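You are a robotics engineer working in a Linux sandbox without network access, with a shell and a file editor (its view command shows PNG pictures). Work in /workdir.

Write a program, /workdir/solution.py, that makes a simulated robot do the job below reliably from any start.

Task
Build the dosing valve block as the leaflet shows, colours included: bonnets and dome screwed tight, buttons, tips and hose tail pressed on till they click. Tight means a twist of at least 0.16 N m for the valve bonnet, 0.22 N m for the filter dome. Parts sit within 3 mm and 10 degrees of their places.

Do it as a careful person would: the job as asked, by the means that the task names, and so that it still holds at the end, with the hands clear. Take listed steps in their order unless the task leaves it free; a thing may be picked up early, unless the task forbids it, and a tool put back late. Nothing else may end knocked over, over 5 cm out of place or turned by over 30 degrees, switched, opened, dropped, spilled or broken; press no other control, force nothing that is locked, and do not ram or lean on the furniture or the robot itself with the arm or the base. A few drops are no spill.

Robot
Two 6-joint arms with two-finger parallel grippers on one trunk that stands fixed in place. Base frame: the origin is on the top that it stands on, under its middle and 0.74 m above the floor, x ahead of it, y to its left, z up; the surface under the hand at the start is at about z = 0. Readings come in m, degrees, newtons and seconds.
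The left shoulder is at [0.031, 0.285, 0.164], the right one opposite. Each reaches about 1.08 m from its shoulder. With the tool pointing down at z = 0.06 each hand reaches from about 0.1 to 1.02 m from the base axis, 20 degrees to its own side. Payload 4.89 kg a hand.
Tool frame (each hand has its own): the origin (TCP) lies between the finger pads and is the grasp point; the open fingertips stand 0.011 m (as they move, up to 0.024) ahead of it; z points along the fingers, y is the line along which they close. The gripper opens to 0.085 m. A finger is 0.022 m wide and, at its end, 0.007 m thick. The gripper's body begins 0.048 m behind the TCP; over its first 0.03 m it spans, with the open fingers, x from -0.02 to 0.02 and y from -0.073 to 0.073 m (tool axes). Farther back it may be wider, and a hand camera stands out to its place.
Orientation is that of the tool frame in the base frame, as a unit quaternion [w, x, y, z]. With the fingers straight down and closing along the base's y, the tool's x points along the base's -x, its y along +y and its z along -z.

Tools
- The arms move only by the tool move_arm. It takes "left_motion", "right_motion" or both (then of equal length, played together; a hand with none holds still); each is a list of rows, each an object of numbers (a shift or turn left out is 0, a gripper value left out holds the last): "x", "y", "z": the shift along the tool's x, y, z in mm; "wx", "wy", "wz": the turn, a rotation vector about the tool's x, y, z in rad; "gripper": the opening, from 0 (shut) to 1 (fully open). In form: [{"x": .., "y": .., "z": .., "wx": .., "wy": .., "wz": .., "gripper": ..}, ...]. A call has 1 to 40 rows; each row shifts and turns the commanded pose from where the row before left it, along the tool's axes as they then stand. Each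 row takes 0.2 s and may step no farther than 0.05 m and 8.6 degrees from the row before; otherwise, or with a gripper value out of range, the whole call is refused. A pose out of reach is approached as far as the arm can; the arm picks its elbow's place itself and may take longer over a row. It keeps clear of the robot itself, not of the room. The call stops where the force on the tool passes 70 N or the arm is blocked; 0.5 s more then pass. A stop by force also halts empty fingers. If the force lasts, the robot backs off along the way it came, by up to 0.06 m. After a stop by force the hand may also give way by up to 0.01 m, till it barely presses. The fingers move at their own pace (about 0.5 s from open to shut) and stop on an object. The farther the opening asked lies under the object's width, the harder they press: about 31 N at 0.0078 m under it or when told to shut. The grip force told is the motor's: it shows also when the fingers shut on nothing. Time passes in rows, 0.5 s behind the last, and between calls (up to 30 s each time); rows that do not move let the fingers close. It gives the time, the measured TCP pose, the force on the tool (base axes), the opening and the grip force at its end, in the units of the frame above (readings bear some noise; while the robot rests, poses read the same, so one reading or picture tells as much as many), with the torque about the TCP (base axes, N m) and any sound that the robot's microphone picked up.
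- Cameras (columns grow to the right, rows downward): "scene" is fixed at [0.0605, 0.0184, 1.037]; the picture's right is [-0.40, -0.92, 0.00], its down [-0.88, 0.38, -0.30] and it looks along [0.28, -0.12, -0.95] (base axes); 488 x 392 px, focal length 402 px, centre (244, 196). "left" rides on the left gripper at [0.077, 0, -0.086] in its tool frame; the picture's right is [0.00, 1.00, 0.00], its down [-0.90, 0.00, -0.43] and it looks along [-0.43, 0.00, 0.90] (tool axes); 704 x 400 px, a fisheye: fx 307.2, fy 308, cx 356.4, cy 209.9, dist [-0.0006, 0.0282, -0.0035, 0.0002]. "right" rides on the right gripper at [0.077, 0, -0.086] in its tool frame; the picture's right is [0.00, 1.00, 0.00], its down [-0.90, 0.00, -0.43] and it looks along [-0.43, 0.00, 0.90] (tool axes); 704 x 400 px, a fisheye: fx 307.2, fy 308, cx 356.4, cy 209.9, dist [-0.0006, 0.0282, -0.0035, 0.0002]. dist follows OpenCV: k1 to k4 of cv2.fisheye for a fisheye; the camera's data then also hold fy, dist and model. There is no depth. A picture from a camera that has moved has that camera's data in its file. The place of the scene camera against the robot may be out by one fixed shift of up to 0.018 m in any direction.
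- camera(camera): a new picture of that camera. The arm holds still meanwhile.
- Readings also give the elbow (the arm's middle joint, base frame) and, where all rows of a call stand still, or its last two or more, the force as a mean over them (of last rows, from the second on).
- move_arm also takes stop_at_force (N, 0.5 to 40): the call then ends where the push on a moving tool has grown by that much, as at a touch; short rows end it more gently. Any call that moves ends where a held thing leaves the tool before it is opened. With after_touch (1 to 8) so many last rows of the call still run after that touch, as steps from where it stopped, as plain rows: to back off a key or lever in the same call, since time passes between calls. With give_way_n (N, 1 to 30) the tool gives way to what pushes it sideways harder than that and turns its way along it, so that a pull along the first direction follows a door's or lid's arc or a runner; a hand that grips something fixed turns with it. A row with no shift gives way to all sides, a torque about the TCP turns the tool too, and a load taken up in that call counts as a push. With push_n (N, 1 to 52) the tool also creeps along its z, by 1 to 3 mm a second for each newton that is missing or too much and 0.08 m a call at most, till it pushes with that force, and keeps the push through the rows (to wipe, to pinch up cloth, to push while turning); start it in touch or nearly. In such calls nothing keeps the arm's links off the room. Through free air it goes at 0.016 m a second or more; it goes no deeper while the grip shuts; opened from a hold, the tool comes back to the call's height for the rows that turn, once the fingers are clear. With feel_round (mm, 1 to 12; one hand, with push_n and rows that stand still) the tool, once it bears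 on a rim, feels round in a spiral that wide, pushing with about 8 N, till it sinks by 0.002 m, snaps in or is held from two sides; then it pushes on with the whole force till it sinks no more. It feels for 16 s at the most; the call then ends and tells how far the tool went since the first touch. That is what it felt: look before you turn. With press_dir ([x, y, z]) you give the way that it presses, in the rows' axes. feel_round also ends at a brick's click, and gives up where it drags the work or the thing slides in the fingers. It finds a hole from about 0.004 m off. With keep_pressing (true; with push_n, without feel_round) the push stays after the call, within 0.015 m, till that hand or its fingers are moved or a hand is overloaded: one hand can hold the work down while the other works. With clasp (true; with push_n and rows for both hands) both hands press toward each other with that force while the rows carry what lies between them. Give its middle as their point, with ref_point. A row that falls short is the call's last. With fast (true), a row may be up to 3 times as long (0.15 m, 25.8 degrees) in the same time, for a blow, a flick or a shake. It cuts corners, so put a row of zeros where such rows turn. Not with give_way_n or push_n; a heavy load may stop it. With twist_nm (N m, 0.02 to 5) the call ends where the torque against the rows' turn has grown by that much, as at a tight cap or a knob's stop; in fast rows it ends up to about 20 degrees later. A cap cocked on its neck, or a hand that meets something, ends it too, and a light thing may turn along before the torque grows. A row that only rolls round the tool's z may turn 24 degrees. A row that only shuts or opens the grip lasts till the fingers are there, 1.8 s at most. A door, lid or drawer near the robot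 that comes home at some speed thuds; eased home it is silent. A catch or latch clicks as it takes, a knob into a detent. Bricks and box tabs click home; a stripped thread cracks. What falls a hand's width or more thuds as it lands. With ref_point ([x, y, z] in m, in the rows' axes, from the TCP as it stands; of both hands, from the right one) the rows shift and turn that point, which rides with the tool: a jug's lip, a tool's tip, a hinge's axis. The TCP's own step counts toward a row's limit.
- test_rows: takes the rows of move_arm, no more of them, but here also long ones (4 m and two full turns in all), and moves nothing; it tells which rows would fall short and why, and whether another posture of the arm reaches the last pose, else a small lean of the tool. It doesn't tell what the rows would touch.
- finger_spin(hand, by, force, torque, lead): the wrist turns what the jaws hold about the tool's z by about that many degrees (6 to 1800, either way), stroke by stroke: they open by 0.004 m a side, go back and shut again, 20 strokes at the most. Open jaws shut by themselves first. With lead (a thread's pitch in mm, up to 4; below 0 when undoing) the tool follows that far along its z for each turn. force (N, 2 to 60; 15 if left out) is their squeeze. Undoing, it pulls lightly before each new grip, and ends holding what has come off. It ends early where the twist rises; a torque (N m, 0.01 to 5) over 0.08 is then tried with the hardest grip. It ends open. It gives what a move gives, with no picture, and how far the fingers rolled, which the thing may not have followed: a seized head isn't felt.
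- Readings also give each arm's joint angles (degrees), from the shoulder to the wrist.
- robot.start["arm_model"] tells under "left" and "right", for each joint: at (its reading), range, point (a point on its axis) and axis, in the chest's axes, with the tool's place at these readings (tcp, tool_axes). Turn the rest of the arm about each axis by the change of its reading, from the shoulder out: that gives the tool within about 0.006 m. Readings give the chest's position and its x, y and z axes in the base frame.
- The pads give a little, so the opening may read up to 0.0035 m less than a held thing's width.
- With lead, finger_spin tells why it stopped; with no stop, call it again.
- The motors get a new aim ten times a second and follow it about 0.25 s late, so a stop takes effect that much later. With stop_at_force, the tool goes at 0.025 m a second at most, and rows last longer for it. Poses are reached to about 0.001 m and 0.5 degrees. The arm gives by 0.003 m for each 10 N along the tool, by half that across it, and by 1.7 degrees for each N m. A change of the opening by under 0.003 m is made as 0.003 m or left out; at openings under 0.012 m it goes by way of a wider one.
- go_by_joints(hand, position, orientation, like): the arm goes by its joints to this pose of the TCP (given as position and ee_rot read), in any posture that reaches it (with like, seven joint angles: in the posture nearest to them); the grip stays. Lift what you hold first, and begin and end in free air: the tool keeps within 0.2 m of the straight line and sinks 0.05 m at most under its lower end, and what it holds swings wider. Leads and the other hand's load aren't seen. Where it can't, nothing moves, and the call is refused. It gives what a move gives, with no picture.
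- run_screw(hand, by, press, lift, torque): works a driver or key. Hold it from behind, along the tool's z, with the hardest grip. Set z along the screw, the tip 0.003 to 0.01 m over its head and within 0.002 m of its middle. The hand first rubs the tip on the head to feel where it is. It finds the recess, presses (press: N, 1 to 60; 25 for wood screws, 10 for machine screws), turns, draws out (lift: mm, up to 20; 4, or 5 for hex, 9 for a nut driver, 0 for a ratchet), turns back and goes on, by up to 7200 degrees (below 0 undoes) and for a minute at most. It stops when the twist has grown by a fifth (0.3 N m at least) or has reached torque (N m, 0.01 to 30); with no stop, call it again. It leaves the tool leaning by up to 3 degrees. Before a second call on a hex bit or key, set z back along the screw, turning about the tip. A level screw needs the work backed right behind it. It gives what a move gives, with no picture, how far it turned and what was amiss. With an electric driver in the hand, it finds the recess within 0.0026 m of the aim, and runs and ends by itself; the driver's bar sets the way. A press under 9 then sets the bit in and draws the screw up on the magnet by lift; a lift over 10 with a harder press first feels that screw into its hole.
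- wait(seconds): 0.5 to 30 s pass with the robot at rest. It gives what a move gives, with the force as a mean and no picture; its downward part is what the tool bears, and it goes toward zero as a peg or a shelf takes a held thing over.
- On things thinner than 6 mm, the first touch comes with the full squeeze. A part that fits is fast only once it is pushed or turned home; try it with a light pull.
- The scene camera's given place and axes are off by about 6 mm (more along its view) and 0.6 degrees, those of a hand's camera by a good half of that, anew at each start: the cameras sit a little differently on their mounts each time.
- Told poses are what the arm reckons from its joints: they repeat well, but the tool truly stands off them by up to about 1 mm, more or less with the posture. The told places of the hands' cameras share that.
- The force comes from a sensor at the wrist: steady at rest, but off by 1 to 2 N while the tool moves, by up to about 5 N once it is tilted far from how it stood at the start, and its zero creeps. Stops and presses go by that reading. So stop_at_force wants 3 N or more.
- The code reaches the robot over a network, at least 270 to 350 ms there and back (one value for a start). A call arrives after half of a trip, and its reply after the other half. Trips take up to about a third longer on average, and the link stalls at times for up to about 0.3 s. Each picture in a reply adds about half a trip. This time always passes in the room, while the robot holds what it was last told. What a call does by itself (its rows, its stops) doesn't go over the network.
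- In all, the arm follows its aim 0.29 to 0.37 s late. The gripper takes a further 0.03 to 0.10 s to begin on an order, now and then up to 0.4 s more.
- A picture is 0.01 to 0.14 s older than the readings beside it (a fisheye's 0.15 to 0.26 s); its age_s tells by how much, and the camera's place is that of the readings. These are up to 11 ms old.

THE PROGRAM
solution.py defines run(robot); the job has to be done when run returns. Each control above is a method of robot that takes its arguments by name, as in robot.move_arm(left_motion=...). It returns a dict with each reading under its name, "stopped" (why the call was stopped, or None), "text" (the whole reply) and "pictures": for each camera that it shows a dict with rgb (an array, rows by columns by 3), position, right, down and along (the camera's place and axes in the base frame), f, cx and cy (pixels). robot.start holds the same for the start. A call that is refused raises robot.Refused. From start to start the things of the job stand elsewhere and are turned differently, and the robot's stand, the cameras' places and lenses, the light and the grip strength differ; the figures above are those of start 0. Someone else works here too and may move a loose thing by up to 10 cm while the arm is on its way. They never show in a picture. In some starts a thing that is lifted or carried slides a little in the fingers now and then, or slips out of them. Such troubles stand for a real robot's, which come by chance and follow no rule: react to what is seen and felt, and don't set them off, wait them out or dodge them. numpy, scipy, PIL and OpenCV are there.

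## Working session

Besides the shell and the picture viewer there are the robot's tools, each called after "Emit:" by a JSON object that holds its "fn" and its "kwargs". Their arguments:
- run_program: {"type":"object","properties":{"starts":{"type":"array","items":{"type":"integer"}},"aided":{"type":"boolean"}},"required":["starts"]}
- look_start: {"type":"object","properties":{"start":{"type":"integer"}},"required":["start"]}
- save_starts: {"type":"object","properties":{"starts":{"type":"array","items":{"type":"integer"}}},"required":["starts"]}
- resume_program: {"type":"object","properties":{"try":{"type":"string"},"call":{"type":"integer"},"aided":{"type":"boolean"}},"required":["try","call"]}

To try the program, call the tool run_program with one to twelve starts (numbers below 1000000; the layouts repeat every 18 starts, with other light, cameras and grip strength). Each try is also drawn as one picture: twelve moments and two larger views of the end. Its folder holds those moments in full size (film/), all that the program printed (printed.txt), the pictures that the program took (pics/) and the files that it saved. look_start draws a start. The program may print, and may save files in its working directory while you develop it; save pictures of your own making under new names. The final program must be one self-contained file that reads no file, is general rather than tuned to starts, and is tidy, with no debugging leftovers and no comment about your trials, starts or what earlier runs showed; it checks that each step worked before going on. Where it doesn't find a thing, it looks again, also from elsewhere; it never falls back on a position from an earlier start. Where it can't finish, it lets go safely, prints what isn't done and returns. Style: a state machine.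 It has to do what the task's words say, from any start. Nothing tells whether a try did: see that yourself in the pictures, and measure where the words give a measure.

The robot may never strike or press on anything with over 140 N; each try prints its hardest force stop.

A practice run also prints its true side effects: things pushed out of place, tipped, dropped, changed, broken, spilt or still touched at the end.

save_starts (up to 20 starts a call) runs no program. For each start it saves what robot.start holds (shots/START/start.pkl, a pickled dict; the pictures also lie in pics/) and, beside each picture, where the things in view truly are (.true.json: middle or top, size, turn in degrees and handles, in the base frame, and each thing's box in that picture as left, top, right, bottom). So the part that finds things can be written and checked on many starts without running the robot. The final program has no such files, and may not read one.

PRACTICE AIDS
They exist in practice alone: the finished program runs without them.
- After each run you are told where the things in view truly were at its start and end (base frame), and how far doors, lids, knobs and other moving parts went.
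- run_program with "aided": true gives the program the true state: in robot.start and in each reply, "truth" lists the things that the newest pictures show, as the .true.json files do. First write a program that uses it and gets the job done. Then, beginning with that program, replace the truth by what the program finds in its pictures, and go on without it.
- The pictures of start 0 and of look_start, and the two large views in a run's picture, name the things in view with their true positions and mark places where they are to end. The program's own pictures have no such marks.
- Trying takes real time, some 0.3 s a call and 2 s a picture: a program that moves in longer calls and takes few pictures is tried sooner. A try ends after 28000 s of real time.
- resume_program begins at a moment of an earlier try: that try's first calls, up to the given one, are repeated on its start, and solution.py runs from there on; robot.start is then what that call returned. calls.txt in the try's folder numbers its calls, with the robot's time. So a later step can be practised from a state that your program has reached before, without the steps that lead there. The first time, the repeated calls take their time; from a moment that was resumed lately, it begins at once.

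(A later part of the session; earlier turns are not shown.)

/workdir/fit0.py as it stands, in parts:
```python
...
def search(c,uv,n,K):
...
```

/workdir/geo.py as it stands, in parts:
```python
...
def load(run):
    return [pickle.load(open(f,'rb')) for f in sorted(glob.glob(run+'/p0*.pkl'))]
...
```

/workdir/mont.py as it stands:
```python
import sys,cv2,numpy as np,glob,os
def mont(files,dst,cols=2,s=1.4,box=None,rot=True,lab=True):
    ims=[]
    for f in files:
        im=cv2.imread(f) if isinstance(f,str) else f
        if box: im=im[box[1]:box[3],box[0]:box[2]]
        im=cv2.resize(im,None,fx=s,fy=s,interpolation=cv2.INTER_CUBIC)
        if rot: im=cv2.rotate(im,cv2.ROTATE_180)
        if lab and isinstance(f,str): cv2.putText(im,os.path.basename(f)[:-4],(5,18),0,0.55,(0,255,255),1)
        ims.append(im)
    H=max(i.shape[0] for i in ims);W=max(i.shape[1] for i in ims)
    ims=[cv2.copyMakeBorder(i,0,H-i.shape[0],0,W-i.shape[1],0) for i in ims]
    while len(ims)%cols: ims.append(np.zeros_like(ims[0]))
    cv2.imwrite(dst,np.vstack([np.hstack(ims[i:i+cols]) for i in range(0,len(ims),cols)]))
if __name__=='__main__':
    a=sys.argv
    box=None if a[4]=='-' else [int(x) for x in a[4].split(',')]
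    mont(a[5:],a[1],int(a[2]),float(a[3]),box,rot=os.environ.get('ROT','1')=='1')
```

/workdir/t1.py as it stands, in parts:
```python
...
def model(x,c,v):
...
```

```bash
cd /workdir; cut -c1-260 runs/004_start9/log.txt
```

```text
go left [0.35 0.4  0.3 ] 0 0 err [ 0.3  0.1 -0.5] [ 0.11 -0.11  0.  ] None [-23.6, -33.3, 0.0, 120.0, 86.7, 89.9, -23.6] [0.0, -0.2, -0.4] 0.0852
go right [ 0.42 -0.1   0.12] 0 0 err [-0.4  0.8  0.2] [ 0.11  0.   -0.11] None [25.6, 5.7, 0.0, 119.3, 124.9, 90.1, 25.6] [-0.2, -0.6, 0.0] 0.0852
zero right [419.7 -99.4 120.2] [0.0, -0.001, 1.0, -0.001] F [0.2, -0.5, 0.2] gap 0.0852 0.1 None t 7.2
zero right [419.7 -99.4 120.2] [0.0, -0.001, 1.0, -0.001] F [0.0, -0.4, 0.2] gap 0.0852 0.1 None t 8.4
zero right [419.7 -99.4 120.2] [0.0, -0.001, 1.0, -0.001] F [-0.2, -0.6, 0.2] gap 0.0852 0.0 None t 9.7
x.2 right [419.7 -99.4 120.2] [0.0, -0.001, 1.0, -0.001] F [0.1, -0.5, 0.0] gap 0.0852 0.1 None t 10.9
x.2 right [419.7 -99.4 120.2] [0.0, -0.001, 1.0, -0.001] F [-0.2, -0.8, 0.1] gap 0.0852 0.2 None t 12.2
x.2 right [419.7 -99.4 120.2] [0.0, -0.001, 1.0, -0.001] F [-0.1, -0.7, 0.3] gap 0.0852 0.0 None t 13.4
x.2 right [419.7 -99.4 120.2] [0.0, -0.001, 1.0, -0.001] F [0.1, -0.5, 0.3] gap 0.0852 0.0 None t 14.7
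y.3 right [419.7 -99.4 120.2] [0.0, -0.001, 1.0, -0.001] F [-0.3, -0.6, 0.2] gap 0.0852 0.1 None t 15.9
y.3 right [418.8 -99.2 120.3] [0.0, -0.001, 1.0, -0.001] F [-0.1, -0.6, -0.1] gap 0.0852 0.0 None t 17.2
y.3 right [418.9 -99.2 120.3] [0.0, -0.001, 1.0, -0.001] F [-0.4, -0.6, 0.1] gap 0.0852 0.0 None t 18.4
y.3 right [419.1 -98.4 119.9] [-0.001, -0.001, 1.0, -0.001] F [-0.1, -0.9, -0.3] gap 0.0852 0.0 None t 19.6
y-.3 right [419.1 -98.5 119.9] [0.0, -0.001, 1.0, -0.001] F [0.4, -0.7, 0.0] gap 0.0852 0.2 None t 20.9
y-.3 right [419.1 -98.6 119.9] [0.0, -0.001, 1.0, -0.001] F [0.1, -0.7, 0.0] gap 0.0852 0.1 None t 22.1
z3 right [418.6 -99.6 117. ] [-0.001, -0.001, 1.0, -0.001] F [0.1, -0.4, 0.3] gap 0.0852 0.1 None t 23.4
z3 right [418.5 -99.1 114.4] [-0.001, -0.001, 1.0, -0.001] F [-0.4, -0.2, 0.4] gap 0.0852 0.1 None t 24.6
wait right [418.5 -99.1 114.4] [0.0, -0.001, 1.0, -0.001] F [-0.1, 0.2, 0.0] gap 0.0852 0.0 None t 26.5
z-3 right [419.  -99.  117.1] [0.0, -0.001, 1.0, -0.001] F [0.1, -0.3, -0.1] gap 0.0852 0.0 None t 27.8
z-3 right [418.9 -99.  120.3] [0.0, -0.001, 1.0, -0.001] F [-0.2, -0.3, -0.2] gap 0.0852 0.0 None t 29.0
go right [ 0.36 -0.1   0.11] 0 25 err [ 0.6 -0.1 -0.5] [-0.11 -0.04 -0.02] None [23.3, 10.2, 0.0, 112.8, 100.0, 80.3, 21.4] [-2.0, -0.1, 1.5] 0.0852
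go right [ 0.33 -0.1   0.11] 0 50 err [0.  0.3 0.1] [-0.06  0.05 -0.15] None [21.1, 20.6, 0.0, 103.8, 76.5, 73.8, 13.9] [-3.6, 0.8, 3.6] 0.0852
go right [ 0.47 -0.1   0.13] 0 -20 err [-0.7 -0.1  0.5] [ 0.04 -0.15  0.23] None [27.4, 6.5, 0.0, 125.0, 149.4, 99.2, 26.2] [2.1, 0.4, -0.5] 0.0852
go right [ 0.39 -0.06  0.11] -90 45 err [ 0.2 -0.3 -0.6] [-0.04 -0.54 -0.11] None [9.3, 4.5, 0.0, 140.5, 154.0, 46.2, 102.8] [2.3, 1.4, 1.9] 0.0852
go right [ 0.39 -0.13  0.11] 80 45 err [ 0.3  0.7 -0.3] [-0.53 -0.2  -0.21] None [38.4, 22.3, 0.0, 101.1, 86.5, 117.5, -32.3] [-2.1, 1.0, 1.4] 0.0852
go right [ 0.39 -0.15  0.11] 0 0 err [-0.2 -0.6  0. ] [ 0.11 -0.34 -0.34] None [21.0, -1.2, 0.0, 128.4, 127.5, 90.2, 20.7] [-0.1, -0.4, 0.1] 0.0852
go right [ 0.39 -0.05  0.16] 0 0 err [0.4 0.  0.5] [-0.11  0.11  0.23] None [32.5, 4.3, 0.0, 113.8, 118.1, 89.9, 32.7] [-0.2, -0.7, -0.3] 0.0852
go right [ 0.32 -0.1   0.12] 0 0 err [-0.2 -0.2 -0.5] [-0.11  0.11 -0.23] None [32.4, -3.5, 0.0, 128.8, 125.3, 89.9, 32.2] [-0.1, -0.1, -0.3] 0.0852
go right [ 0.3  -0.1   0.05] 0 0 err [ 0.7 -0.4 -0.1] [ 0.11 -0.34  0.23] None [34.3, 3.3, 0.0, 135.9, 139.5, 90.3, 34.5] [0.2, 0.0, 0.6] 0.0852
g1 right [300.8 -95.4  50. ] [0.003, 0.002, 1.0, -0.001] F [-0.2, -0.3, 0.5] gap 0.0852 0.2 None t 62.8
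g0.8 right [300.7 -95.4  50. ] [0.003, 0.002, 1.0, -0.001] F [0.2, -0.3, 0.7] gap 0.068 0.1 None t 65.0
g0.6 right [300.7 -95.4  49.9] [0.003, 0.002, 1.0, -0.001] F [0.2, -0.1, 0.4] gap 0.0512 0.1 None t 67.1
g0.5 right [300.7 -95.4  50. ] [0.003, 0.002, 1.0, -0.001] F [0.1, -0.3, 0.6] gap 0.042 0.1 None t 69.3
g0.4 right [300.7 -95.4  49.9] [0.003, 0.002, 1.0, -0.001] F [0.2, -0.4, 0.4] gap 0.034 0.1 None t 71.5
g0.3 right [300.7 -95.4  49.9] [0.003, 0.002, 1.0, -0.001] F [0.1, -0.2, 0.3] gap 0.0252 0.1 None t 73.7
g0.2 right [300.7 -95.4  49.8] [0.003, 0.002, 1.0, -0.001] F [0.0, -0.2, 0.4] gap 0.0172 0.2 None t 75.9
g0.1 right [300.7 -95.4  49.8] [0.003, 0.002, 1.0, -0.001] F [-0.1, -0.1, 0.5] gap 0.0083 0.0 None t 78.1
g0 right [300.7 -95.4  49.8] [0.003, 0.002, 1.0, -0.001] F [0.2, -0.2, 0.4] gap 0.0 26.6 None t 80.3
g0 right [300.7 -95.4  49.8] [0.003, 0.002, 1.0, -0.001] F [0.0, -0.4, 0.2] gap 0.0 26.5 None t 82.3
go right [ 0.31 -0.1   0.04] 0 0 err [-0.3  0.3  0.5] [-0.11  0.11 -0.34] None [33.3, 5.5, 0.0, 135.5, 140.9, 89.8, 33.1] [-0.2, -0.3, 0.3] 0.0
touch mat right [309.4 -94.5  32.8] [-0.001, -0.003, 1.0, 0.001] F [-0.4, -0.4, 1.2] gap 0.0 23.2 stopped in row 2 (right hand): the force on the tool changed by as much as was asked; the commanded pose now lies on the row's line, as far along as the tool got 
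time_s: 85.6
left_position: [0.3502, 0.4004, 0.2995]
left_ee_rot: [0.0, 0.0, 1.0, 0.0]
left_force: [0.2, -0.4, -0.3]
left_wrist_torque: [0.05, 0.04, -0.01]
left_finger_gap: 0.0852
left_gripper_force: 0.0
left_joint angles: [-23.6, -33.3, 0.0, 120.0, 86.7, 90.0, -23.6]
left_elbow: [-0.1511, 0.3199, 0.519]
right_position: [0.3094, -0.0945, 0.0328]
right_ee_rot: [-0.001, -0.003, 1.0, 0.001]
right_force: [-0.4, -0.4, 1.2]
right_wrist_torque: [0.07, -0.06, 0.0]
right_finger_gap: 0.0
right_gripper_force: 23.2
right_joint angles: [33.4, 6.7, 0.0, 135.9, 142.6, 89.9, 33.1]
right_elbow: [0.0969, -0.3871, 0.5859]
right joints allow a turn about the tool's z of: [140.0, -200.0]
chest position: [0.0001, -0.0, 0.1641]
chest axes: [[1.0, 0.0, 0.0], [0.0, 1.0, 0.0], [0.0, 0.0, 1.0]]
stopped in row 2 (right hand): the force on the tool changed by as much as was asked; the commanded pose now lies on the row's line, as far along as the tool got
wait right [309.5 -94.5  32.8] [-0.001, -0.003, 1.0, 0.001] F [-0.1, -0.4, 0.6] gap 0.0 26.6 None t 87.0
go right [ 0.31 -0.1   0.05] 0 0 err [ 0.2  0.  -0.3] [-0.11  0.11  0.23] None [33.3, 4.2, 0.0, 134.9, 139.0, 89.9, 33.5] [-0.1, -0.4, -0.3] 0.0
g0.25 right [310.2 -95.   49.6] [-0.001, 0.002, 1.0, 0.001] F [-0.1, -0.3, -0.2] gap 0.0207 0.0 None t 90.3
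go right [ 0.31 -0.1   0.04] 0 0 err [0.3 0.  0.4] [ 0.11 -0.23 -0.11] None [33.4, 5.5, 0.0, 135.5, 141.2, 90.2, 33.3] [-0.3, -0.4, 0.4] 0.0207
touch mat right [310.3 -94.8  32.6] [0.001, -0.001, 1.0, -0.001] F [0.2, -0.1, 1.4] gap 0.0207 0.1 stopped in row 2 (right hand): the force on the tool changed by as much as was asked; the commanded pose now lies on the row's line, as far along as the tool got
wait right [310.3 -94.8  32.7] [0.001, -0.001, 1.0, -0.001] F [-0.4, -0.4, 0.6] gap 0.0207 0.1 None t 94.9
go right [ 0.31 -0.1   0.05] 0 0 err [-0.2 -0.3  0.2] [ 0.   -0.11 -0.11] None [33.4, 4.0, 0.0, 135.0, 139.1, 90.1, 33.3] [0.1, 0.4, -0.3] 0.0207
g0.5 right [309.9 -95.3  50.1] [0.001, -0.001, 1.0, 0.0] F [0.2, -0.5, -0.2] gap 0.0428 0.1 None t 98.2
go right [ 0.31 -0.1   0.04] 0 0 err [-0.1 -0.4  0.1] [ 0.   -0.11 -0.11] None [33.4, 5.5, 0.0, 135.6, 141.2, 90.1, 33.3] [-0.1, -0.3, 0.1] 0.0428
touch mat right [309.8 -95.2  30.9] [0.001, -0.001, 1.0, -0.001] F [-0.1, -0.3, 1.8] gap 0.0428 0.0 stopped in row 2 (right hand): the force on the tool changed by as much as was asked; the commanded pose now lies on the row's line, as far along as the tool go
wait right [309.8 -95.2  31. ] [0.001, -0.001, 1.0, -0.001] F [0.0, -0.3, 0.7] gap 0.0428 0.2 None t 103.0
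go right [ 0.31 -0.1   0.05] 0 0 err [-0.3  0.2 -0.4] [-0.11  0.34  0.46] None [33.2, 4.2, 0.0, 134.8, 138.7, 89.7, 33.7] [-0.3, -0.4, -0.3] 0.0428
g0.75 right [309.8 -94.7  49.6] [-0.003, 0.004, 1.0, 0.001] F [0.2, -0.2, -0.7] gap 0.0639 0.1 None t 106.3
go right [ 0.31 -0.1   0.04] 0 0 err [ 0.1  0.4 -0.2] [ 0.11 -0.11 -0.11] None [33.5, 5.6, 0.0, 135.5, 141.2, 90.1, 33.4] [-0.1, -0.4, 0.2] 0.0639
touch mat right [309.8 -95.4  26.8] [0.0, -0.001, 1.0, -0.001] F [-0.4, -0.2, 2.0] gap 0.0639 0.1 stopped in row 3 (right hand): the force on the tool changed by as much as was asked; the commanded pose now lies on the row's line, as far along as the tool got 
wait right [309.8 -95.4  26.8] [0.001, -0.001, 1.0, -0.001] F [-0.2, 0.1, 1.2] gap 0.0639 0.1 None t 111.2
go right [ 0.31 -0.1   0.05] 0 0 err [0.5 0.5 0.1] [ 0.11 -0.11 -0.11] None [33.5, 4.2, 0.0, 134.8, 139.1, 90.1, 33.4] [-0.3, -0.2, -0.4] 0.0639
g1 right [310.6 -94.5  50. ] [0.001, -0.001, 1.0, -0.001] F [-0.1, 0.0, -0.2] gap 0.0848 0.1 None t 114.5
go right [ 0.31 -0.1   0.04] 0 0 err [-0.4 -0.1 -0.5] [-0.11  0.46 -0.11] None [33.2, 5.6, 0.0, 135.5, 140.8, 89.7, 33.1] [-0.6, -0.1, 0.4] 0.0848
touch mat right [309.7 -95.1  19.8] [-0.003, 0.0, 1.0, -0.001] F [-0.8, 0.1, 1.5] gap 0.0852 0.6 stopped in row 3 (right hand): the force on the tool changed by as much as was asked; the commanded pose now lies on the row's line, as far along as the tool got t
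wait right [309.7 -95.2  19.9] [-0.003, -0.001, 1.0, 0.0] F [-0.3, 0.3, 1.3] gap 0.0852 0.2 None t 119.7
go right [ 0.31 -0.1   0.05] 0 0 err [-0.5 -0.1  0. ] [-0.34 -0.34 -0.11] None [33.3, 3.9, 0.0, 135.3, 139.6, 89.9, 33.2] [0.3, -0.1, -0.3] 0.0848
go right [ 0.31 -0.1   0.1 ] 0 0 err [ 0.1  0.3 -0.4] [0.46 0.11 0.23] None [33.5, -2.0, 0.0, 131.0, 128.7, 90.3, 33.8] [-0.2, -0.4, -0.6] 0.0
go right [ 0.39 -0.14  0.1 ] 0 0 err [0.4 0.1 0.2] [-0.11  0.    0.23] None [22.5, 0.4, 0.0, 128.6, 129.0, 89.9, 22.7] [-0.2, -0.4, -0.4] 0.0
go right [ 0.39 -0.14  0.07] 0 0 err [-0.6 -0.4  0. ] [-0.11  0.   -0.23] None [22.5, 3.6, 0.0, 130.8, 134.4, 89.9, 22.2] [0.0, -0.2, -0.1] 0.0
touch block right [ 384.7 -140.4   66.9] [0.0, -0.002, 1.0, 0.001] F [-0.1, -0.3, 0.5] gap 0.0 26.6 stopped in row 5 (right hand): the force on the tool changed by as much as was asked; the commanded pose now lies on the row's line, as far along as the tool go
wait right [ 384.7 -140.4   66.9] [0.0, -0.002, 1.0, 0.001] F [0.1, -0.2, 0.2] gap 0.0 26.4 None t 129.9
zero right [ 384.7 -140.4   66.9] [0.0, -0.002, 1.0, 0.001] F [-0.1, -0.2, 0.3] gap 0.0 26.7 None t 131.1
z1 right [ 384.7 -140.4   66.9] [0.0, -0.002, 1.0, 0.001] F [-0.4, -0.7, 2.9] gap 0.0 22.8 None t 132.4
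z1 right [ 384.7 -140.4   66.8] [0.0, -0.002, 1.0, 0.0] F [-1.5, -1.0, 5.7] gap 0.0 23.6 None t 133.6
z-1 right [ 384.7 -140.4   66.9] [0.0, -0.002, 1.0, 0.0] F [-0.6, -0.6, 3.0] gap 0.0 23.0 None t 134.9
z-1 right [ 384.7 -140.4   66.9] [0.0, -0.002, 1.0, 0.001] F [0.2, -0.2, 0.2] gap 0.0 26.8 None t 136.2
go right [ 0.39 -0.14  0.15] 0 0 err [ 0.2  0.2 -0.1] [-0.11  0.   -0.23] None [22.5, -4.3, 0.0, 124.3, 120.0, 89.9, 22.2] [0.4, -0.2, -0.4] 0.0
go right [ 0.35 -0.12  0.25] 0 0 err [-0.1  0.2 -0.4] [-0.11  0.    0.23] None [27.2, -11.8, 0.0, 114.9, 103.1, 89.9, 27.5] [-0.1, -0.6, -0.4] 0.034
go left [0.35 0.13 0.3 ] -90 -45 err [-0.3 -0.2  0.3] [ 0.16 -0.   -0.24] None [-3.0, -28.6, 0.0, 127.4, 95.7, 45.1, -94.1] [0.5, 0.0, 0.4] 0.0852
go right [ 0.35 -0.12  0.25] 90 0 err [-0.2  0.2 -0.2] [-0.08  0.08 -0.  ] None [27.3, -11.7, 0.0, 114.7, 102.9, 90.0, -62.8] [-0.2, -0.1, 0.0] 0.034
go right [ 0.35 -0.12  0.25] 90 0 err [ 1.  -0.2 -0.3] [-0.08  0.08 -0.  ] None [27.2, -11.7, 0.0, 114.7, 102.9, 90.0, -62.9] [-0.1, 0.2, 0.2] 0.0852
go right [ 0.35 -0.12  0.25] -90 0 err [ 1.  -0.1 -0.1] [-0.24 -0.08 -0.16] None [27.3, -11.8, 0.0, 114.8, 103.2, 90.2, 117.1] [0.0, -0.1, 0.0] 0.0172
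right hand would fall short: row 1 (row 1: the arm would meet the other arm; short by 0.05 m and 0.0 degrees; another posture of the arm reaches the last pose)
{'stopped': None, 'text': 'every row is in reach', 'every row is in reach': '', 'pictures': {}}
```

```bash
cd /workdir; python3 - <<'E'
from geo import *
from mont import mont
D=load('runs/004_start9'); print(len(D))
im=lambda i:D[i][1]['rgb'][...,::-1].copy()
mont([im(i) for i in [0,3,6,7,8,16]],'v/a.png',3,.9)
mont([im(i) for i in [17,18,19,20]],'v/b.png',2,2.2,box=(150,50,560,400))
E
```

```text
21
```

View /workdir/v/a.png

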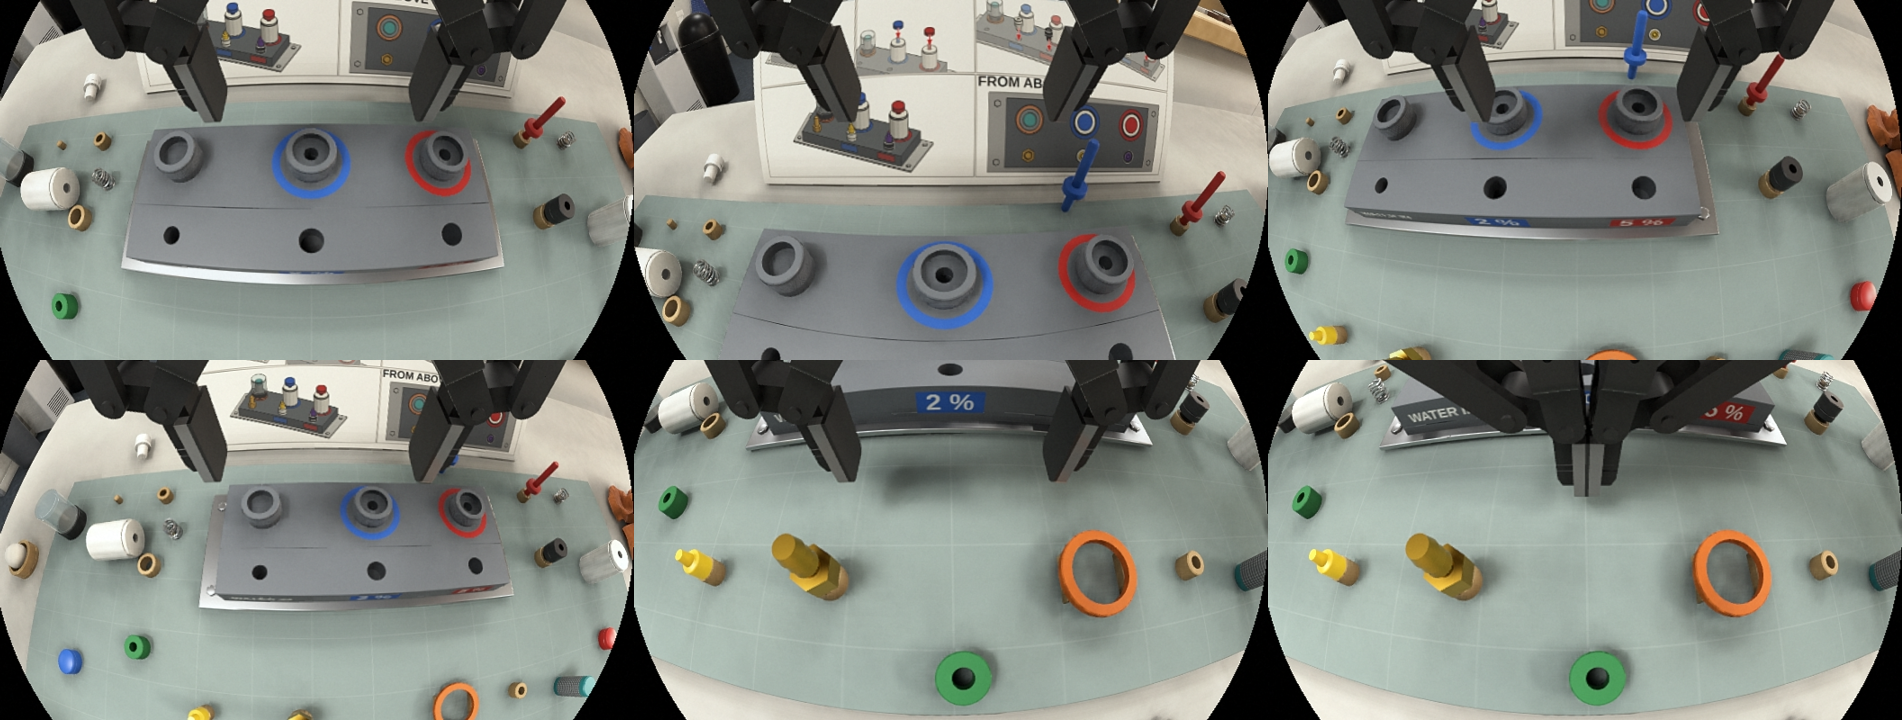

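View /workdir/v/b.png

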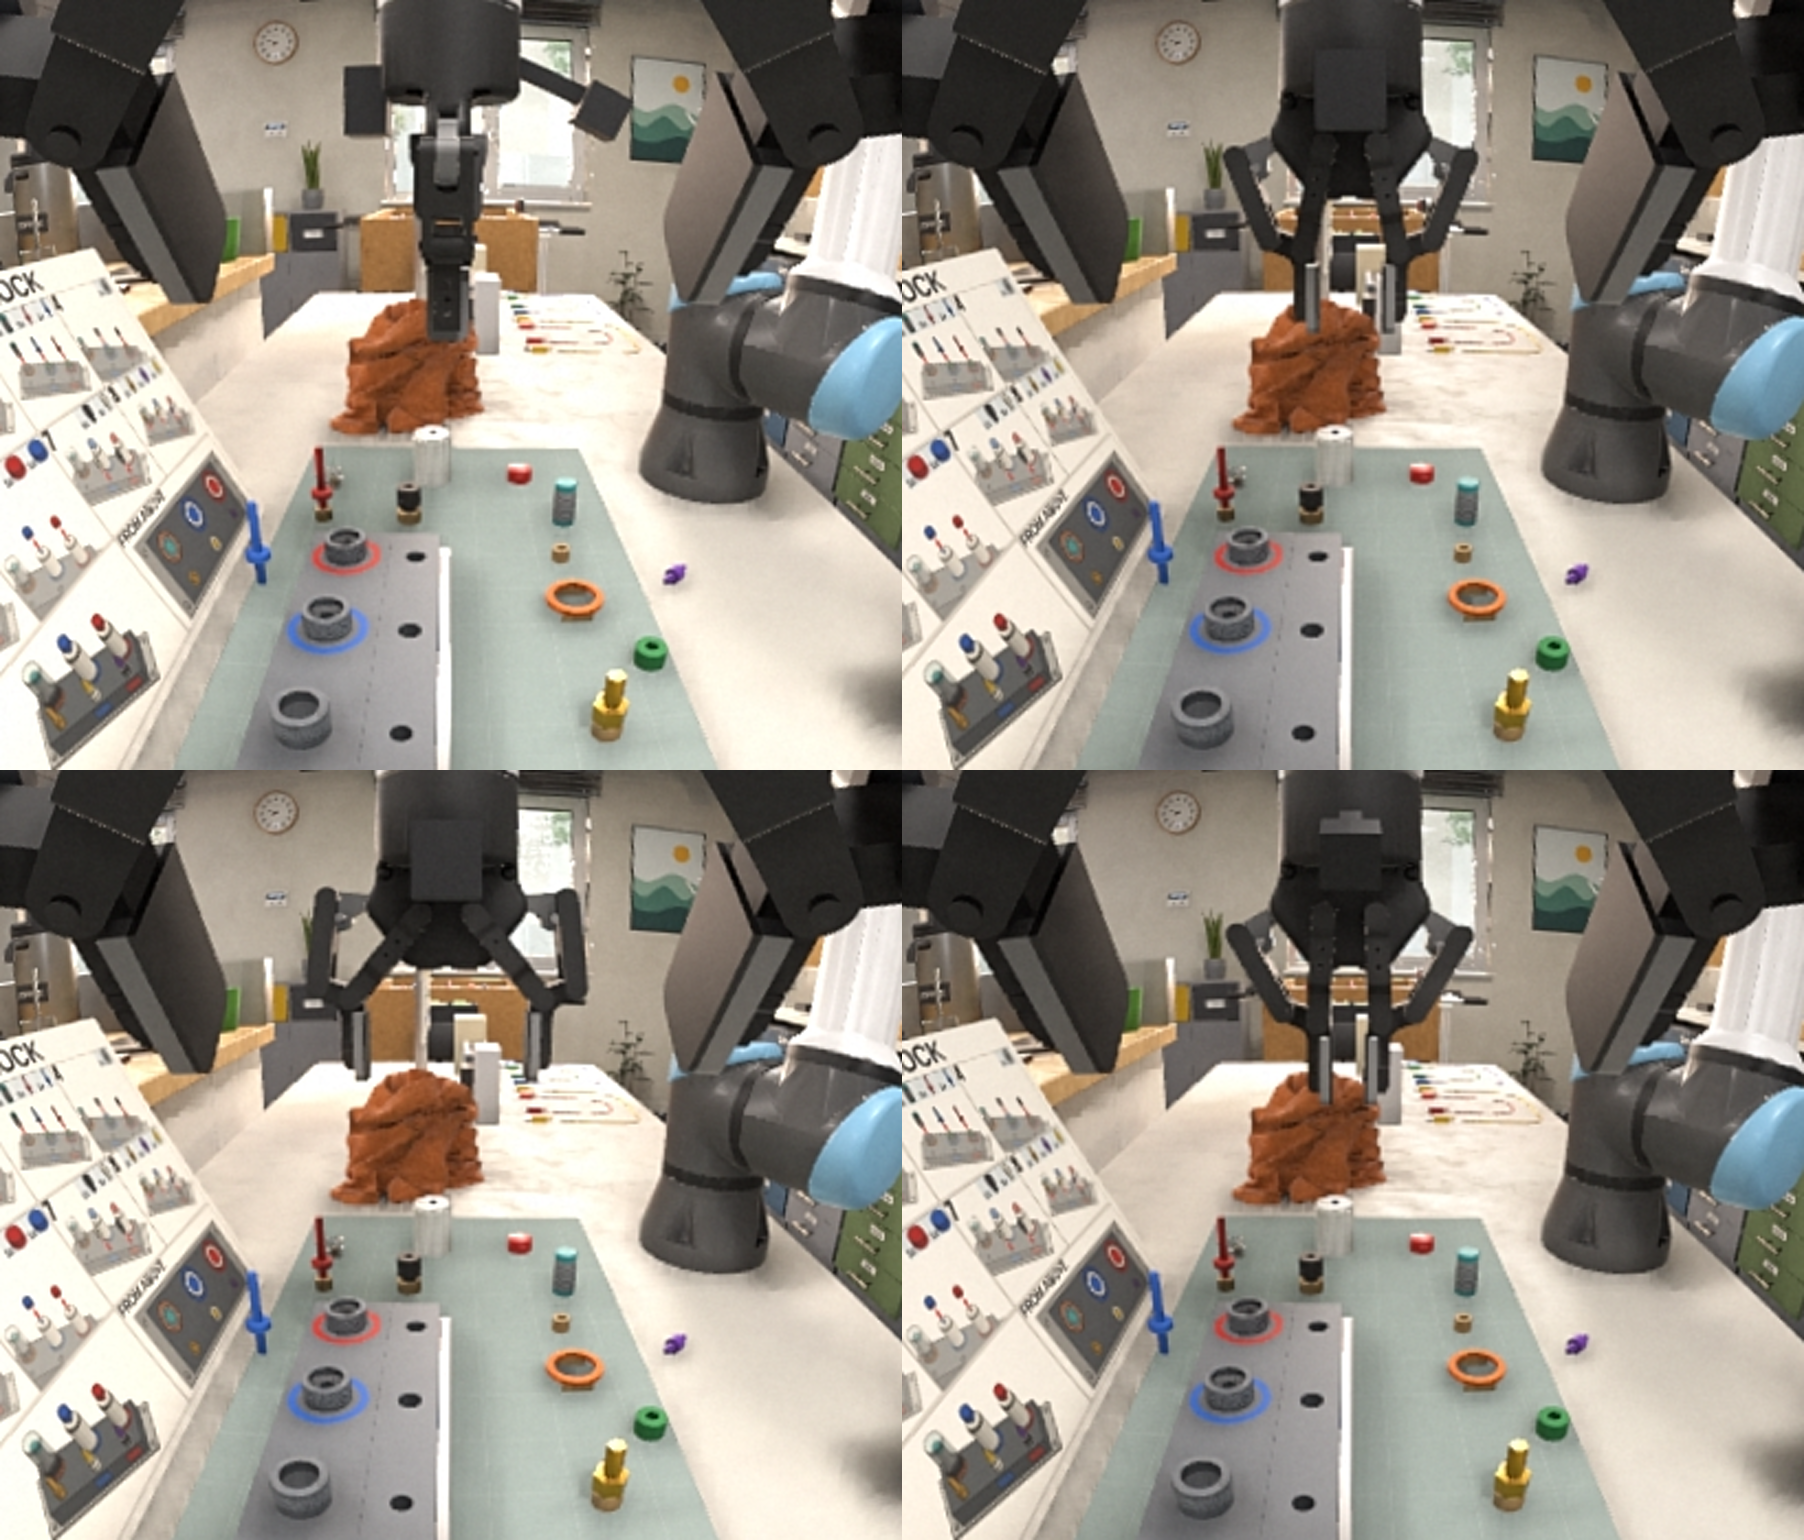

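```bash
mkdir -p /workdir/src; cd /workdir; cat > src/a_geometry.py <<'E'
"""Builds the dosing valve block of the leaflet with a two-armed robot.

Lengths are in millimetres and angles in degrees unless a name says otherwise.
The hand cameras are calibrated on the block and on the fingers, every part is
found by matching its turned outline to the pictures, and a state machine
(class Job) picks, checks, fits and fastens the parts in the leaflet's order.
"""
from dataclasses import dataclass, field, replace

import cv2
import numpy as np
from scipy import ndimage

UP = np.array([0.0, 0.0, 1.0])


# ---------------------------------------------------------------- geometry

def unit(v):
    v = np.asarray(v, float)
    return v / (np.linalg.norm(v, axis=-1, keepdims=True) + 1e-12)


def rotation(vector_deg):
    return cv2.Rodrigues(np.radians(np.asarray(vector_deg, float)))[0]


def rotation_vector(matrix):
    return np.degrees(cv2.Rodrigues(matrix)[0].ravel())


def about_z(angle):
    c, s = np.cos(np.radians(angle)), np.sin(np.radians(angle))
    return np.array([[c, -s, 0], [s, c, 0], [0, 0, 1]])


def about_y(angle):
    c, s = np.cos(np.radians(angle)), np.sin(np.radians(angle))
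    return np.array([[c, 0, s], [0, 1, 0], [-s, 0, c]])


def level(heading):
    """The horizontal unit vector with this heading."""
    return about_z(heading)[:, 0]


def heading_of(v):
    return float(np.degrees(np.arctan2(v[1], v[0])))


def wrap(angle):
    return (angle + 180) % 360 - 180


def angle_between(a, b):
    return float(np.degrees(np.arccos(np.clip(unit(a) @ unit(b), -1, 1))))


def frame_along(axis):
    """A rotation whose z is the given axis."""
    z = unit(axis)
    x = np.eye(3)[np.argmin(np.abs(z))]
    x = unit(x - z * (x @ z))
    return np.column_stack([x, np.cross(z, x), z])


def from_quaternion(q):
    w, x, y, z = unit(q)
    skew = np.array([[0, -z, y], [z, 0, -x], [-y, x, 0]])
    return np.eye(3) + 2 * w * skew + 2 * skew @ skew


@dataclass(frozen=True)
class Pose:
    """A tool pose whose closing axis is level.

    At heading 0 and tilt 0 the fingers point down and the camera looks ahead;
    a positive tilt raises the camera and leans the hand toward its heading.
    """
    p: np.ndarray
    heading: float = 0.0
    tilt: float = 0.0

    @property
    def R(self):
        return about_z(self.heading) @ np.diag([-1.0, 1.0, -1.0]) @ about_y(self.tilt)

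    def shifted(self, shift):
        return replace(self, p=self.p + shift)

    def at_height(self, z):
        return replace(self, p=np.array([self.p[0], self.p[1], z]))

    def toward(self, other, share):
        return Pose(self.p + share * (other.p - self.p),
                    self.heading + share * (other.heading - self.heading),
                    self.tilt + share * (other.tilt - self.tilt))


@dataclass
class Box:
    centre: np.ndarray
    R: np.ndarray
    half: np.ndarray

    @property
    def reach(self):
        return float(np.linalg.norm(self.half))

    def distance(self, points):
        over = np.abs((points - self.centre) @ self.R) - self.half
        return np.linalg.norm(np.maximum(over, 0), axis=-1) + np.minimum(over.max(axis=-1), 0)


@dataclass
class Drum:
    """A solid cylinder."""
    centre: np.ndarray
    axis: np.ndarray
    radius: float
    half: float

    @property
    def reach(self):
        return float(np.hypot(self.radius, self.half))

    def distance(self, points):
        d = points - self.centre
        along = d @ self.axis
        out = np.sqrt(np.maximum((d * d).sum(axis=-1) - along ** 2, 0)) - self.radius
        past = np.abs(along) - self.half
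        return np.hypot(np.maximum(out, 0), np.maximum(past, 0)) + np.minimum(np.maximum(out, past), 0)


def post(xy, radius, top, bottom=0.0):
    return Drum(np.array([xy[0], xy[1], (top + bottom) / 2]), UP, radius, (top - bottom) / 2)


def rod(a, b, radius):
    return Drum((a + b) / 2, unit(b - a), radius, float(np.linalg.norm(b - a)) / 2)


def ray_hits_box(origin, rays, low, high):
    """Which of the segments origin .. origin + ray cross an axis-parallel box."""
    rays = np.where(np.abs(rays) < 1e-9, 1e-9, rays)
    a, b = (np.asarray(low) - origin) / rays, (np.asarray(high) - origin) / rays
    enter, leave = np.minimum(a, b).max(axis=-1), np.maximum(a, b).min(axis=-1)
    return (enter < np.minimum(leave, 1)) & (leave > 0)
E
cat > vis0.py <<'E'
import sys,pickle,glob
exec(open('/workdir/src/a_geometry.py').read())
np.set_printoptions(suppress=True,linewidth=200,precision=2)
MOUNT_P=np.array([77.,0,-86]); MOUNT_R=about_y(-25.47)@about_z(90)
class V:
    def __init__(s,rec):
        h,pic,r=rec; s.h=h; s.rgb=pic['rgb']; R=np.array([pic['right'],pic['down'],pic['along']],float).T
        U,_,Vt=np.linalg.svd(R); s.Rt=U@Vt@MOUNT_R.T; s.pt=np.array(r[h+'_position'])*1000; s.gap=r[h+'_finger_gap']*1000
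        s.f=np.array([pic['f'],pic['fy']]); s.c=np.array([pic['cx'],pic['cy']]); s.k=pic['dist']; s.set(np.zeros(6))
        s.img=cv2.GaussianBlur(s.rgb.astype(np.float32),(0,0),.7)
    def set(s,d): s.d=d; s.p=s.pt+s.Rt@(MOUNT_P+d[:3]); s.R=s.Rt@rotation(d[3:6])@MOUNT_R
    def proj(s,P):
        X=(np.asarray(P,float)-s.p)@s.R
        r=np.hypot(X[...,0],X[...,1])+1e-12; th=np.arctan2(r,X[...,2]); t2=th*th; k=s.k
        return X[...,:2]*(th*(1+t2*(k[0]+t2*(k[1]+t2*(k[2]+t2*k[3]))))/r)[...,None]*s.f+s.c
    def fingers(s,P):
        o=MOUNT_P+s.d[:3]; d=(P-s.pt)@s.Rt-o; g=s.gap/2; t=tip(s.gap); hit=False
        for sg in(1,-1):
            for lo,hi in[([-13,g-2,-60],[13,g+16,t+2]),([-22,-3,-120],[22,g+40,t-30])]:
                hit=hit|ray_hits_box(o*[1,sg,1],d*[1,sg,1],lo,hi)
        return hit
def tip(gap): return np.sqrt(57**2-(gap/2-5.8)**2)-32.9
def load(run): return [V(pickle.load(open(f,'rb'))) for f in sorted(glob.glob('/workdir/runs/'+run+'/p0*.pkl'))]
from fit0 import search
def fit(views,model,x0,sig,Ks,delta=None,verbose=True):
    x=np.array(x0,float); sig=np.array(sig,float)
    def allp(x,first=False):
        o=[]
        for v in views:
            v.set(x[:6] if delta is None else delta); o.append(model(x,v,first))
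        return o
    for K in Ks:
        obs=[]
        for v,(P,T,vis) in zip(views,allp(x,True)):
            uv=v.proj(P); n=unit(v.proj(P+T*.1)-uv)[:,::-1]*[1,-1]; off,ok,b=search(v,uv,n,K); ok&=vis; obs.append((ok,uv[ok]+off[ok,None]*n[ok],n[ok]))
        def res(x): return np.concatenate([((v.proj(m[0][ok])-q)*n).sum(1) for v,m,(ok,q,n) in zip(views,allp(x),obs)])
        r=res(x); J=np.stack([(res(x+.01*e)-r)/.01 for e in np.eye(len(x))],1); dx=np.zeros(len(x))
        for it in range(6):
            w=1/(1+((r+J@dx)/max(.5,K/4))**2); H=J.T@(J*w[:,None])+np.diag(1/sig**2)
            dx=-np.linalg.solve(H,J.T@(w*r)+(x-x0)/sig**2)
        x=x+dx
    r=res(x)
    if verbose: print('n',len(r),'med %.2f inl %.2f'%(np.median(abs(r)),np.mean(abs(r)<.7)))
    return x
def ring(c,r,n=40):
    a=np.linspace(0,2*np.pi,n,endpoint=False)
    return np.array(c)+r*np.stack([np.cos(a),np.sin(a),0*a],1),np.stack([-np.sin(a),np.cos(a),0*a],1)
def line(a,b,n):
    a=np.array(a,float);b=np.array(b,float); return a+np.linspace(.1,.9,n)[:,None]*(b-a),np.tile(unit(b-a),(n,1))
def block(x,v,first):
    X,Y,Z,yaw=x[6:10]; E=[]
    for y in(0,-90): E+=[ring([0,y,0],26,60),ring([0,y,0],20.4,50),ring([0,y,16],11.4),ring([-52,y,0],7.5,30)]
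    E+=[ring([0,90,18],10.7),ring([-52,90,0],6,30)]
    P=np.vstack([e[0] for e in E]);T=np.vstack([e[1] for e in E]); R=about_z(yaw); W=P@R.T+[X,Y,Z]; ok=None
    if first:
        cl=R.T@(v.p-[X,Y,Z]); ok=~v.fingers(W)
        for y in(-90,0,90):
            for h in np.linspace(1,16,8):
                Q=P+(cl-P)*((h-P[:,2])/(cl[2]-P[:,2]))[:,None]; ok&=(np.hypot(Q[:,0],Q[:,1]-y)>17)|(P[:,2]>5)
    return W,T@R.T,ok
def calib(vs,z=None,x0=[425,-95,43]):
    return fit(vs,block,[0]*6+x0+[0],[5,5,5,1,1,1,10,10,.01 if z else 10,3],(10,10,8,6,4,3,2,2))
def overlay(v,P,s=6,box=None):
    im=cv2.resize(v.rgb[...,::-1],None,fx=s,fy=s,interpolation=cv2.INTER_CUBIC)
    for u in (v.proj(P)+.5)*s-.5: cv2.circle(im,tuple(np.round(u).astype(int)),1,(0,255,255),-1)
    return im if box is None else im[box[1]*s:box[3]*s,box[0]*s:box[2]*s]
E
cat > t4.py <<'E'
from vis0 import *
from mont import mont
import time
print(MOUNT_R)
D=load('004_start9'); t=time.time()
x=calib(D[:8]); print(x,time.time()-t)
print(calib(D[:8],True)); print(calib(load('003_start9')[:9],True))
ims=[]
for i in [8,11,14,16]:
    v=D[i]; v.set(x[:6]); g=v.gap/2; t=tip(v.gap); P=[]
    for s in(1,-1):
        P+=[line([11,s*g,t],[11,s*(g+7),t],4)[0],line([11,s*g,t],[11,s*g,t-37],10)[0],line([11,s*(g+7),t],[11,s*(g+7),t-37],10)[0],line([11,s*g,t],[-11,s*g,t],6)[0],line([-11,s*g,t],[-11,s*g,t-37],10)[0]]
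    P=np.vstack(P)@v.Rt.T+v.pt
    u=v.proj(np.array([0,g,0])@v.Rt.T+v.pt).astype(int)
    ims.append(overlay(v,P,6,(u[0]-35,245,u[0]+45,370)))
mont(ims,'v/a.png',4,1)
E
python3 t4.py
```

```text
[[ 0.   -0.9  -0.43]
 [ 1.    0.    0.  ]
 [ 0.   -0.43  0.9 ]]
n 1559 med 0.17 inl 0.99
[ -0.     2.47   1.85  -0.33   0.26   0.26 425.27 -95.43  42.96   0.03] 0.28578615188598633
n 1558 med 0.17 inl 0.99
[ -0.01   2.47   1.81  -0.33   0.27   0.25 425.25 -95.42  43.     0.03]
n 2561 med 0.21 inl 0.95
[  0.35   2.53   1.72  -0.27   0.17   0.24 425.21 -95.51  43.     0.03]
```

View /workdir/v/a.png

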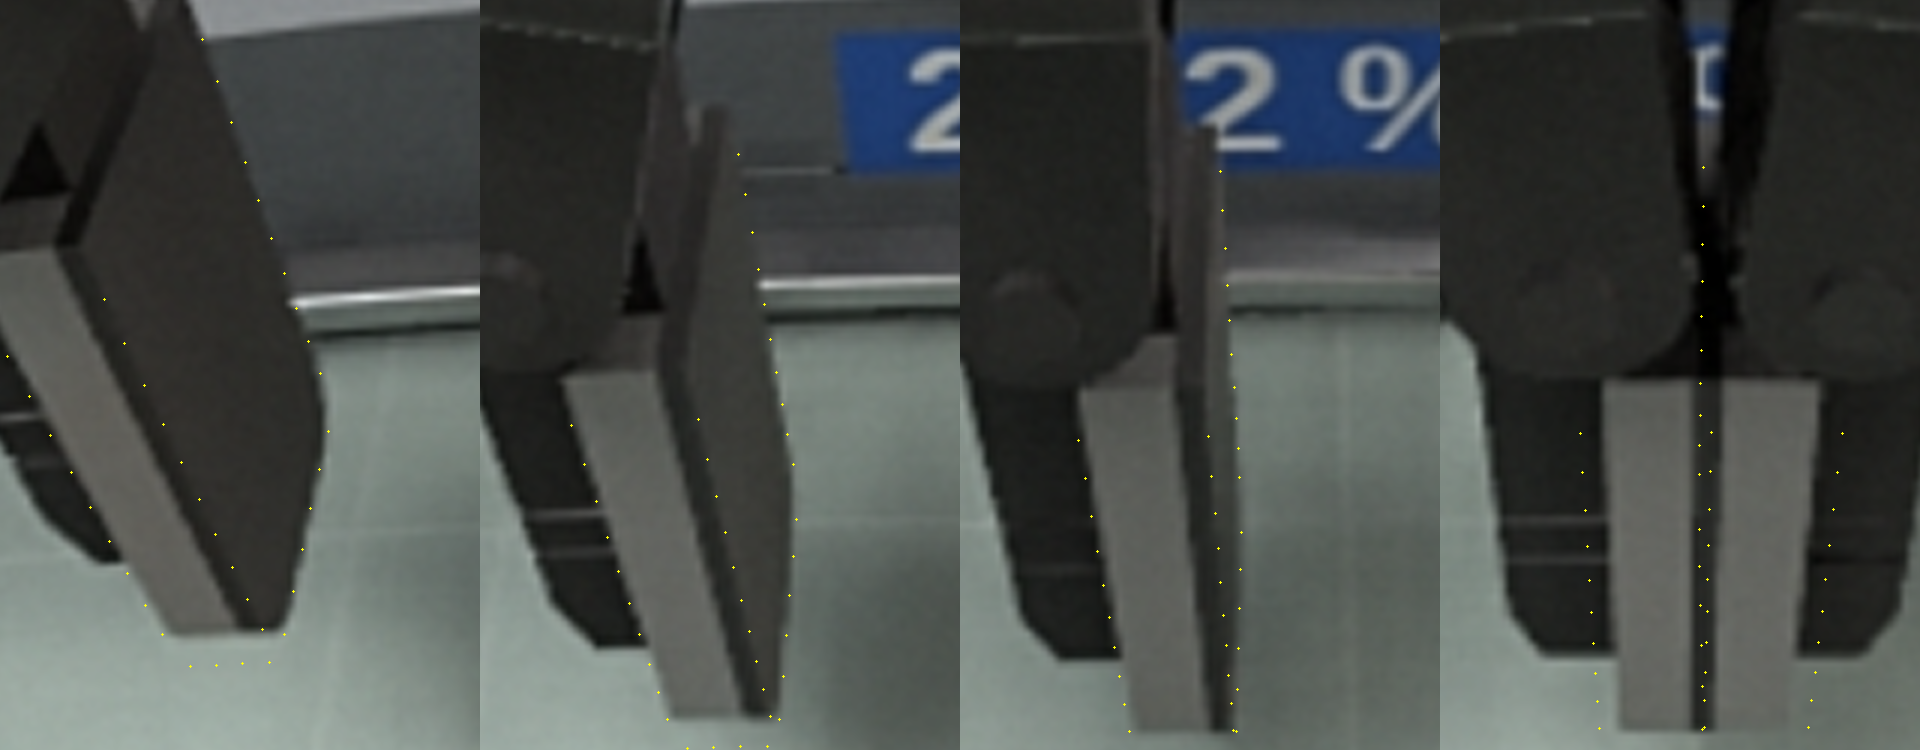

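```bash
cd /workdir; cat >> vis0.py <<'E'
def sor(profile,eye,n=36,fixed=None):
    """edge samples (local) of a solid of revolution seen from eye"""
    pr=np.array(profile,float); m=len(pr); seg=np.roll(pr,-1,0)-pr; nor=unit(np.stack([seg[:,1],-seg[:,0]],1))
    rho=np.hypot(eye[0],eye[1]); phi0=np.arctan2(eye[1],eye[0]); P=[];T=[];vis=[]
    a=phi0+np.linspace(0,2*np.pi,n,endpoint=False)
    for i in range(m):
        r,z=pr[i]
        if r>0.01:
            P.append(np.stack([r*np.cos(a),r*np.sin(a),z+0*a],1));T.append(np.stack([-np.sin(a),np.cos(a),0*a],1))
            f=lambda k:nor[k,0]*(rho*np.cos(a-phi0)-r)+nor[k,1]*(eye[2]-z)>0
            vis.append((f(i)|f(i-1))&((f(i)!=f(i-1))|(nor[i]@nor[i-1]<.8)))
        if r>0.01 and abs(nor[i,0])>.01 or (r>0.01 and fixed):
            q=pr[i]+np.linspace(.1,.9,6)[:,None]*seg[i]
            c=(q[:,0]-nor[i,1]/(nor[i,0]+1e-9)*(eye[2]-q[:,1]))/rho
            for s in(1,-1):
                b=phi0+s*np.arccos(np.clip(c,-1,1)); P.append(np.stack([q[:,0]*np.cos(b),q[:,0]*np.sin(b),q[:,1]],1));T.append(unit(np.stack([seg[i,0]*np.cos(b),seg[i,0]*np.sin(b),seg[i,1]+0*b],1)))
                vis.append((abs(c)<1)&(nor[i,0]>.01)&(np.linalg.norm(seg[i])>2.5))
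    return np.vstack(P),np.vstack(T),np.concatenate(vis)
def selfvis(profile,P,eye):
    pr=np.array(profile,float); M=np.zeros((900,300),np.uint8); cv2.fillPoly(M,[np.round(pr*10+[0,50]).astype(np.int32)],1); M=cv2.erode(M,np.ones((5,5)))
    Q=P[:,None]+unit(eye-P)[:,None]*np.arange(.7,80,.7)[None,:,None]
    r=np.clip(np.hypot(Q[...,0],Q[...,1])*10,0,299).astype(int); z=np.clip(Q[...,2]*10+50,0,899).astype(int)
    return ~M[z,r].any(1)
E
cat > t5.py <<'E'
from vis0 import *
from mont import mont
D=load('004_start9'); d=calib(D[:8],True)[:6]
def fing(x,v,first):
    hw,dz,dy,oy=x[:4]; g=v.gap/2+dy; t=tip(v.gap)+dz; E=[]
    for s in(1,-1):
        E+=[line([hw,s*(g+.5)+oy,t],[hw,s*(g+5.5)+oy,t],6),line([hw,s*g+oy,t],[-hw,s*g+oy,t],10),line([-hw,s*g+oy,t],[-hw,s*g+oy,t-30],10)]
    P=np.vstack([e[0] for e in E]);T=np.vstack([e[1] for e in E])
    return P@v.Rt.T+v.pt,T@v.Rt.T,np.ones(len(P),bool)
for idx in [[0],[1],[2],[3],[4],[5],[8],[9],[10],[11],[12],[13],[14]]:
    print(D[idx[0]].gap,fit([D[i] for i in idx],fing,[11,-2.5,0,0],[2,3,1,1],(5,3,2,2),d,False))
for run,idx,f in [('003_start0',[0,1,2,3],[1,2,3]),('003_start11',[0,1,2,3],[1,2,3]),('003_start9',[16,17,20,21,22],[20,21]),('003_start0',[16,17,20,21,22],[20,21]),('003_start11',[16,17,20,21,22],[20,21])]:
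    E=load(run); x=calib([E[i] for i in idx],True); print(run,x,fit([E[i] for i in f],fing,[11,-2.5,0,0],[2,3,1,1],(5,3,2,2),x[:6],False))
E
python3 t5.py
```

```text
n 1558 med 0.17 inl 0.99
85.2 [ 9.55 -1.19 -0.66  0.09]
85.2 [ 9.53 -1.32 -0.69  0.08]
85.2 [ 9.62 -1.17 -0.61  0.07]
85.2 [ 9.49 -1.23 -0.67  0.11]
85.2 [ 9.64 -1.06 -0.58  0.07]
85.2 [ 9.55 -1.24 -0.65  0.07]
85.2 [ 9.58 -1.31 -0.71  0.11]
68.0 [ 9.6  -1.24 -0.36  0.09]
51.2 [ 9.75 -1.41 -0.35  0.09]
42.0 [10.01 -1.74 -0.21  0.09]
34.0 [ 9.85 -1.49 -0.1   0.1 ]
25.2 [ 9.92 -1.53 -0.17  0.06]
17.2 [ 9.99 -1.76 -0.09  0.11]
n 1318 med 0.12 inl 1.00
003_start0 [ -2.4   -2.84   5.39   0.34   0.15  -0.03 425.35 -94.99  43.    -0.02] [ 9.59 -1.09 -0.67 -0.04]
n 1345 med 0.15 inl 0.99
003_start11 [  2.52  -0.9   -2.98  -0.27  -0.2    0.4  425.78 -95.76  43.    -0.36] [ 9.64 -0.36 -0.44 -0.29]
n 1162 med 0.13 inl 0.99
003_start9 [  0.64  -0.52  -0.21  -0.1    0.18  -0.06 425.05 -95.07  43.     0.05] [ 9.67 -0.99 -0.53  0.03]
n 1133 med 0.23 inl 0.96
003_start0 [  0.94  -0.62   6.04   0.33   0.09  -0.1  425.04 -95.01  43.    -0.03] [ 9.47 -1.32 -0.62 -0.04]
n 1115 med 0.15 inl 0.98
003_start11 [ -2.18   1.6    6.15   0.14   0.21  -0.14 425.13 -94.76  43.     0.09] [ 9.57 -1.28 -0.74  0.19]
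```

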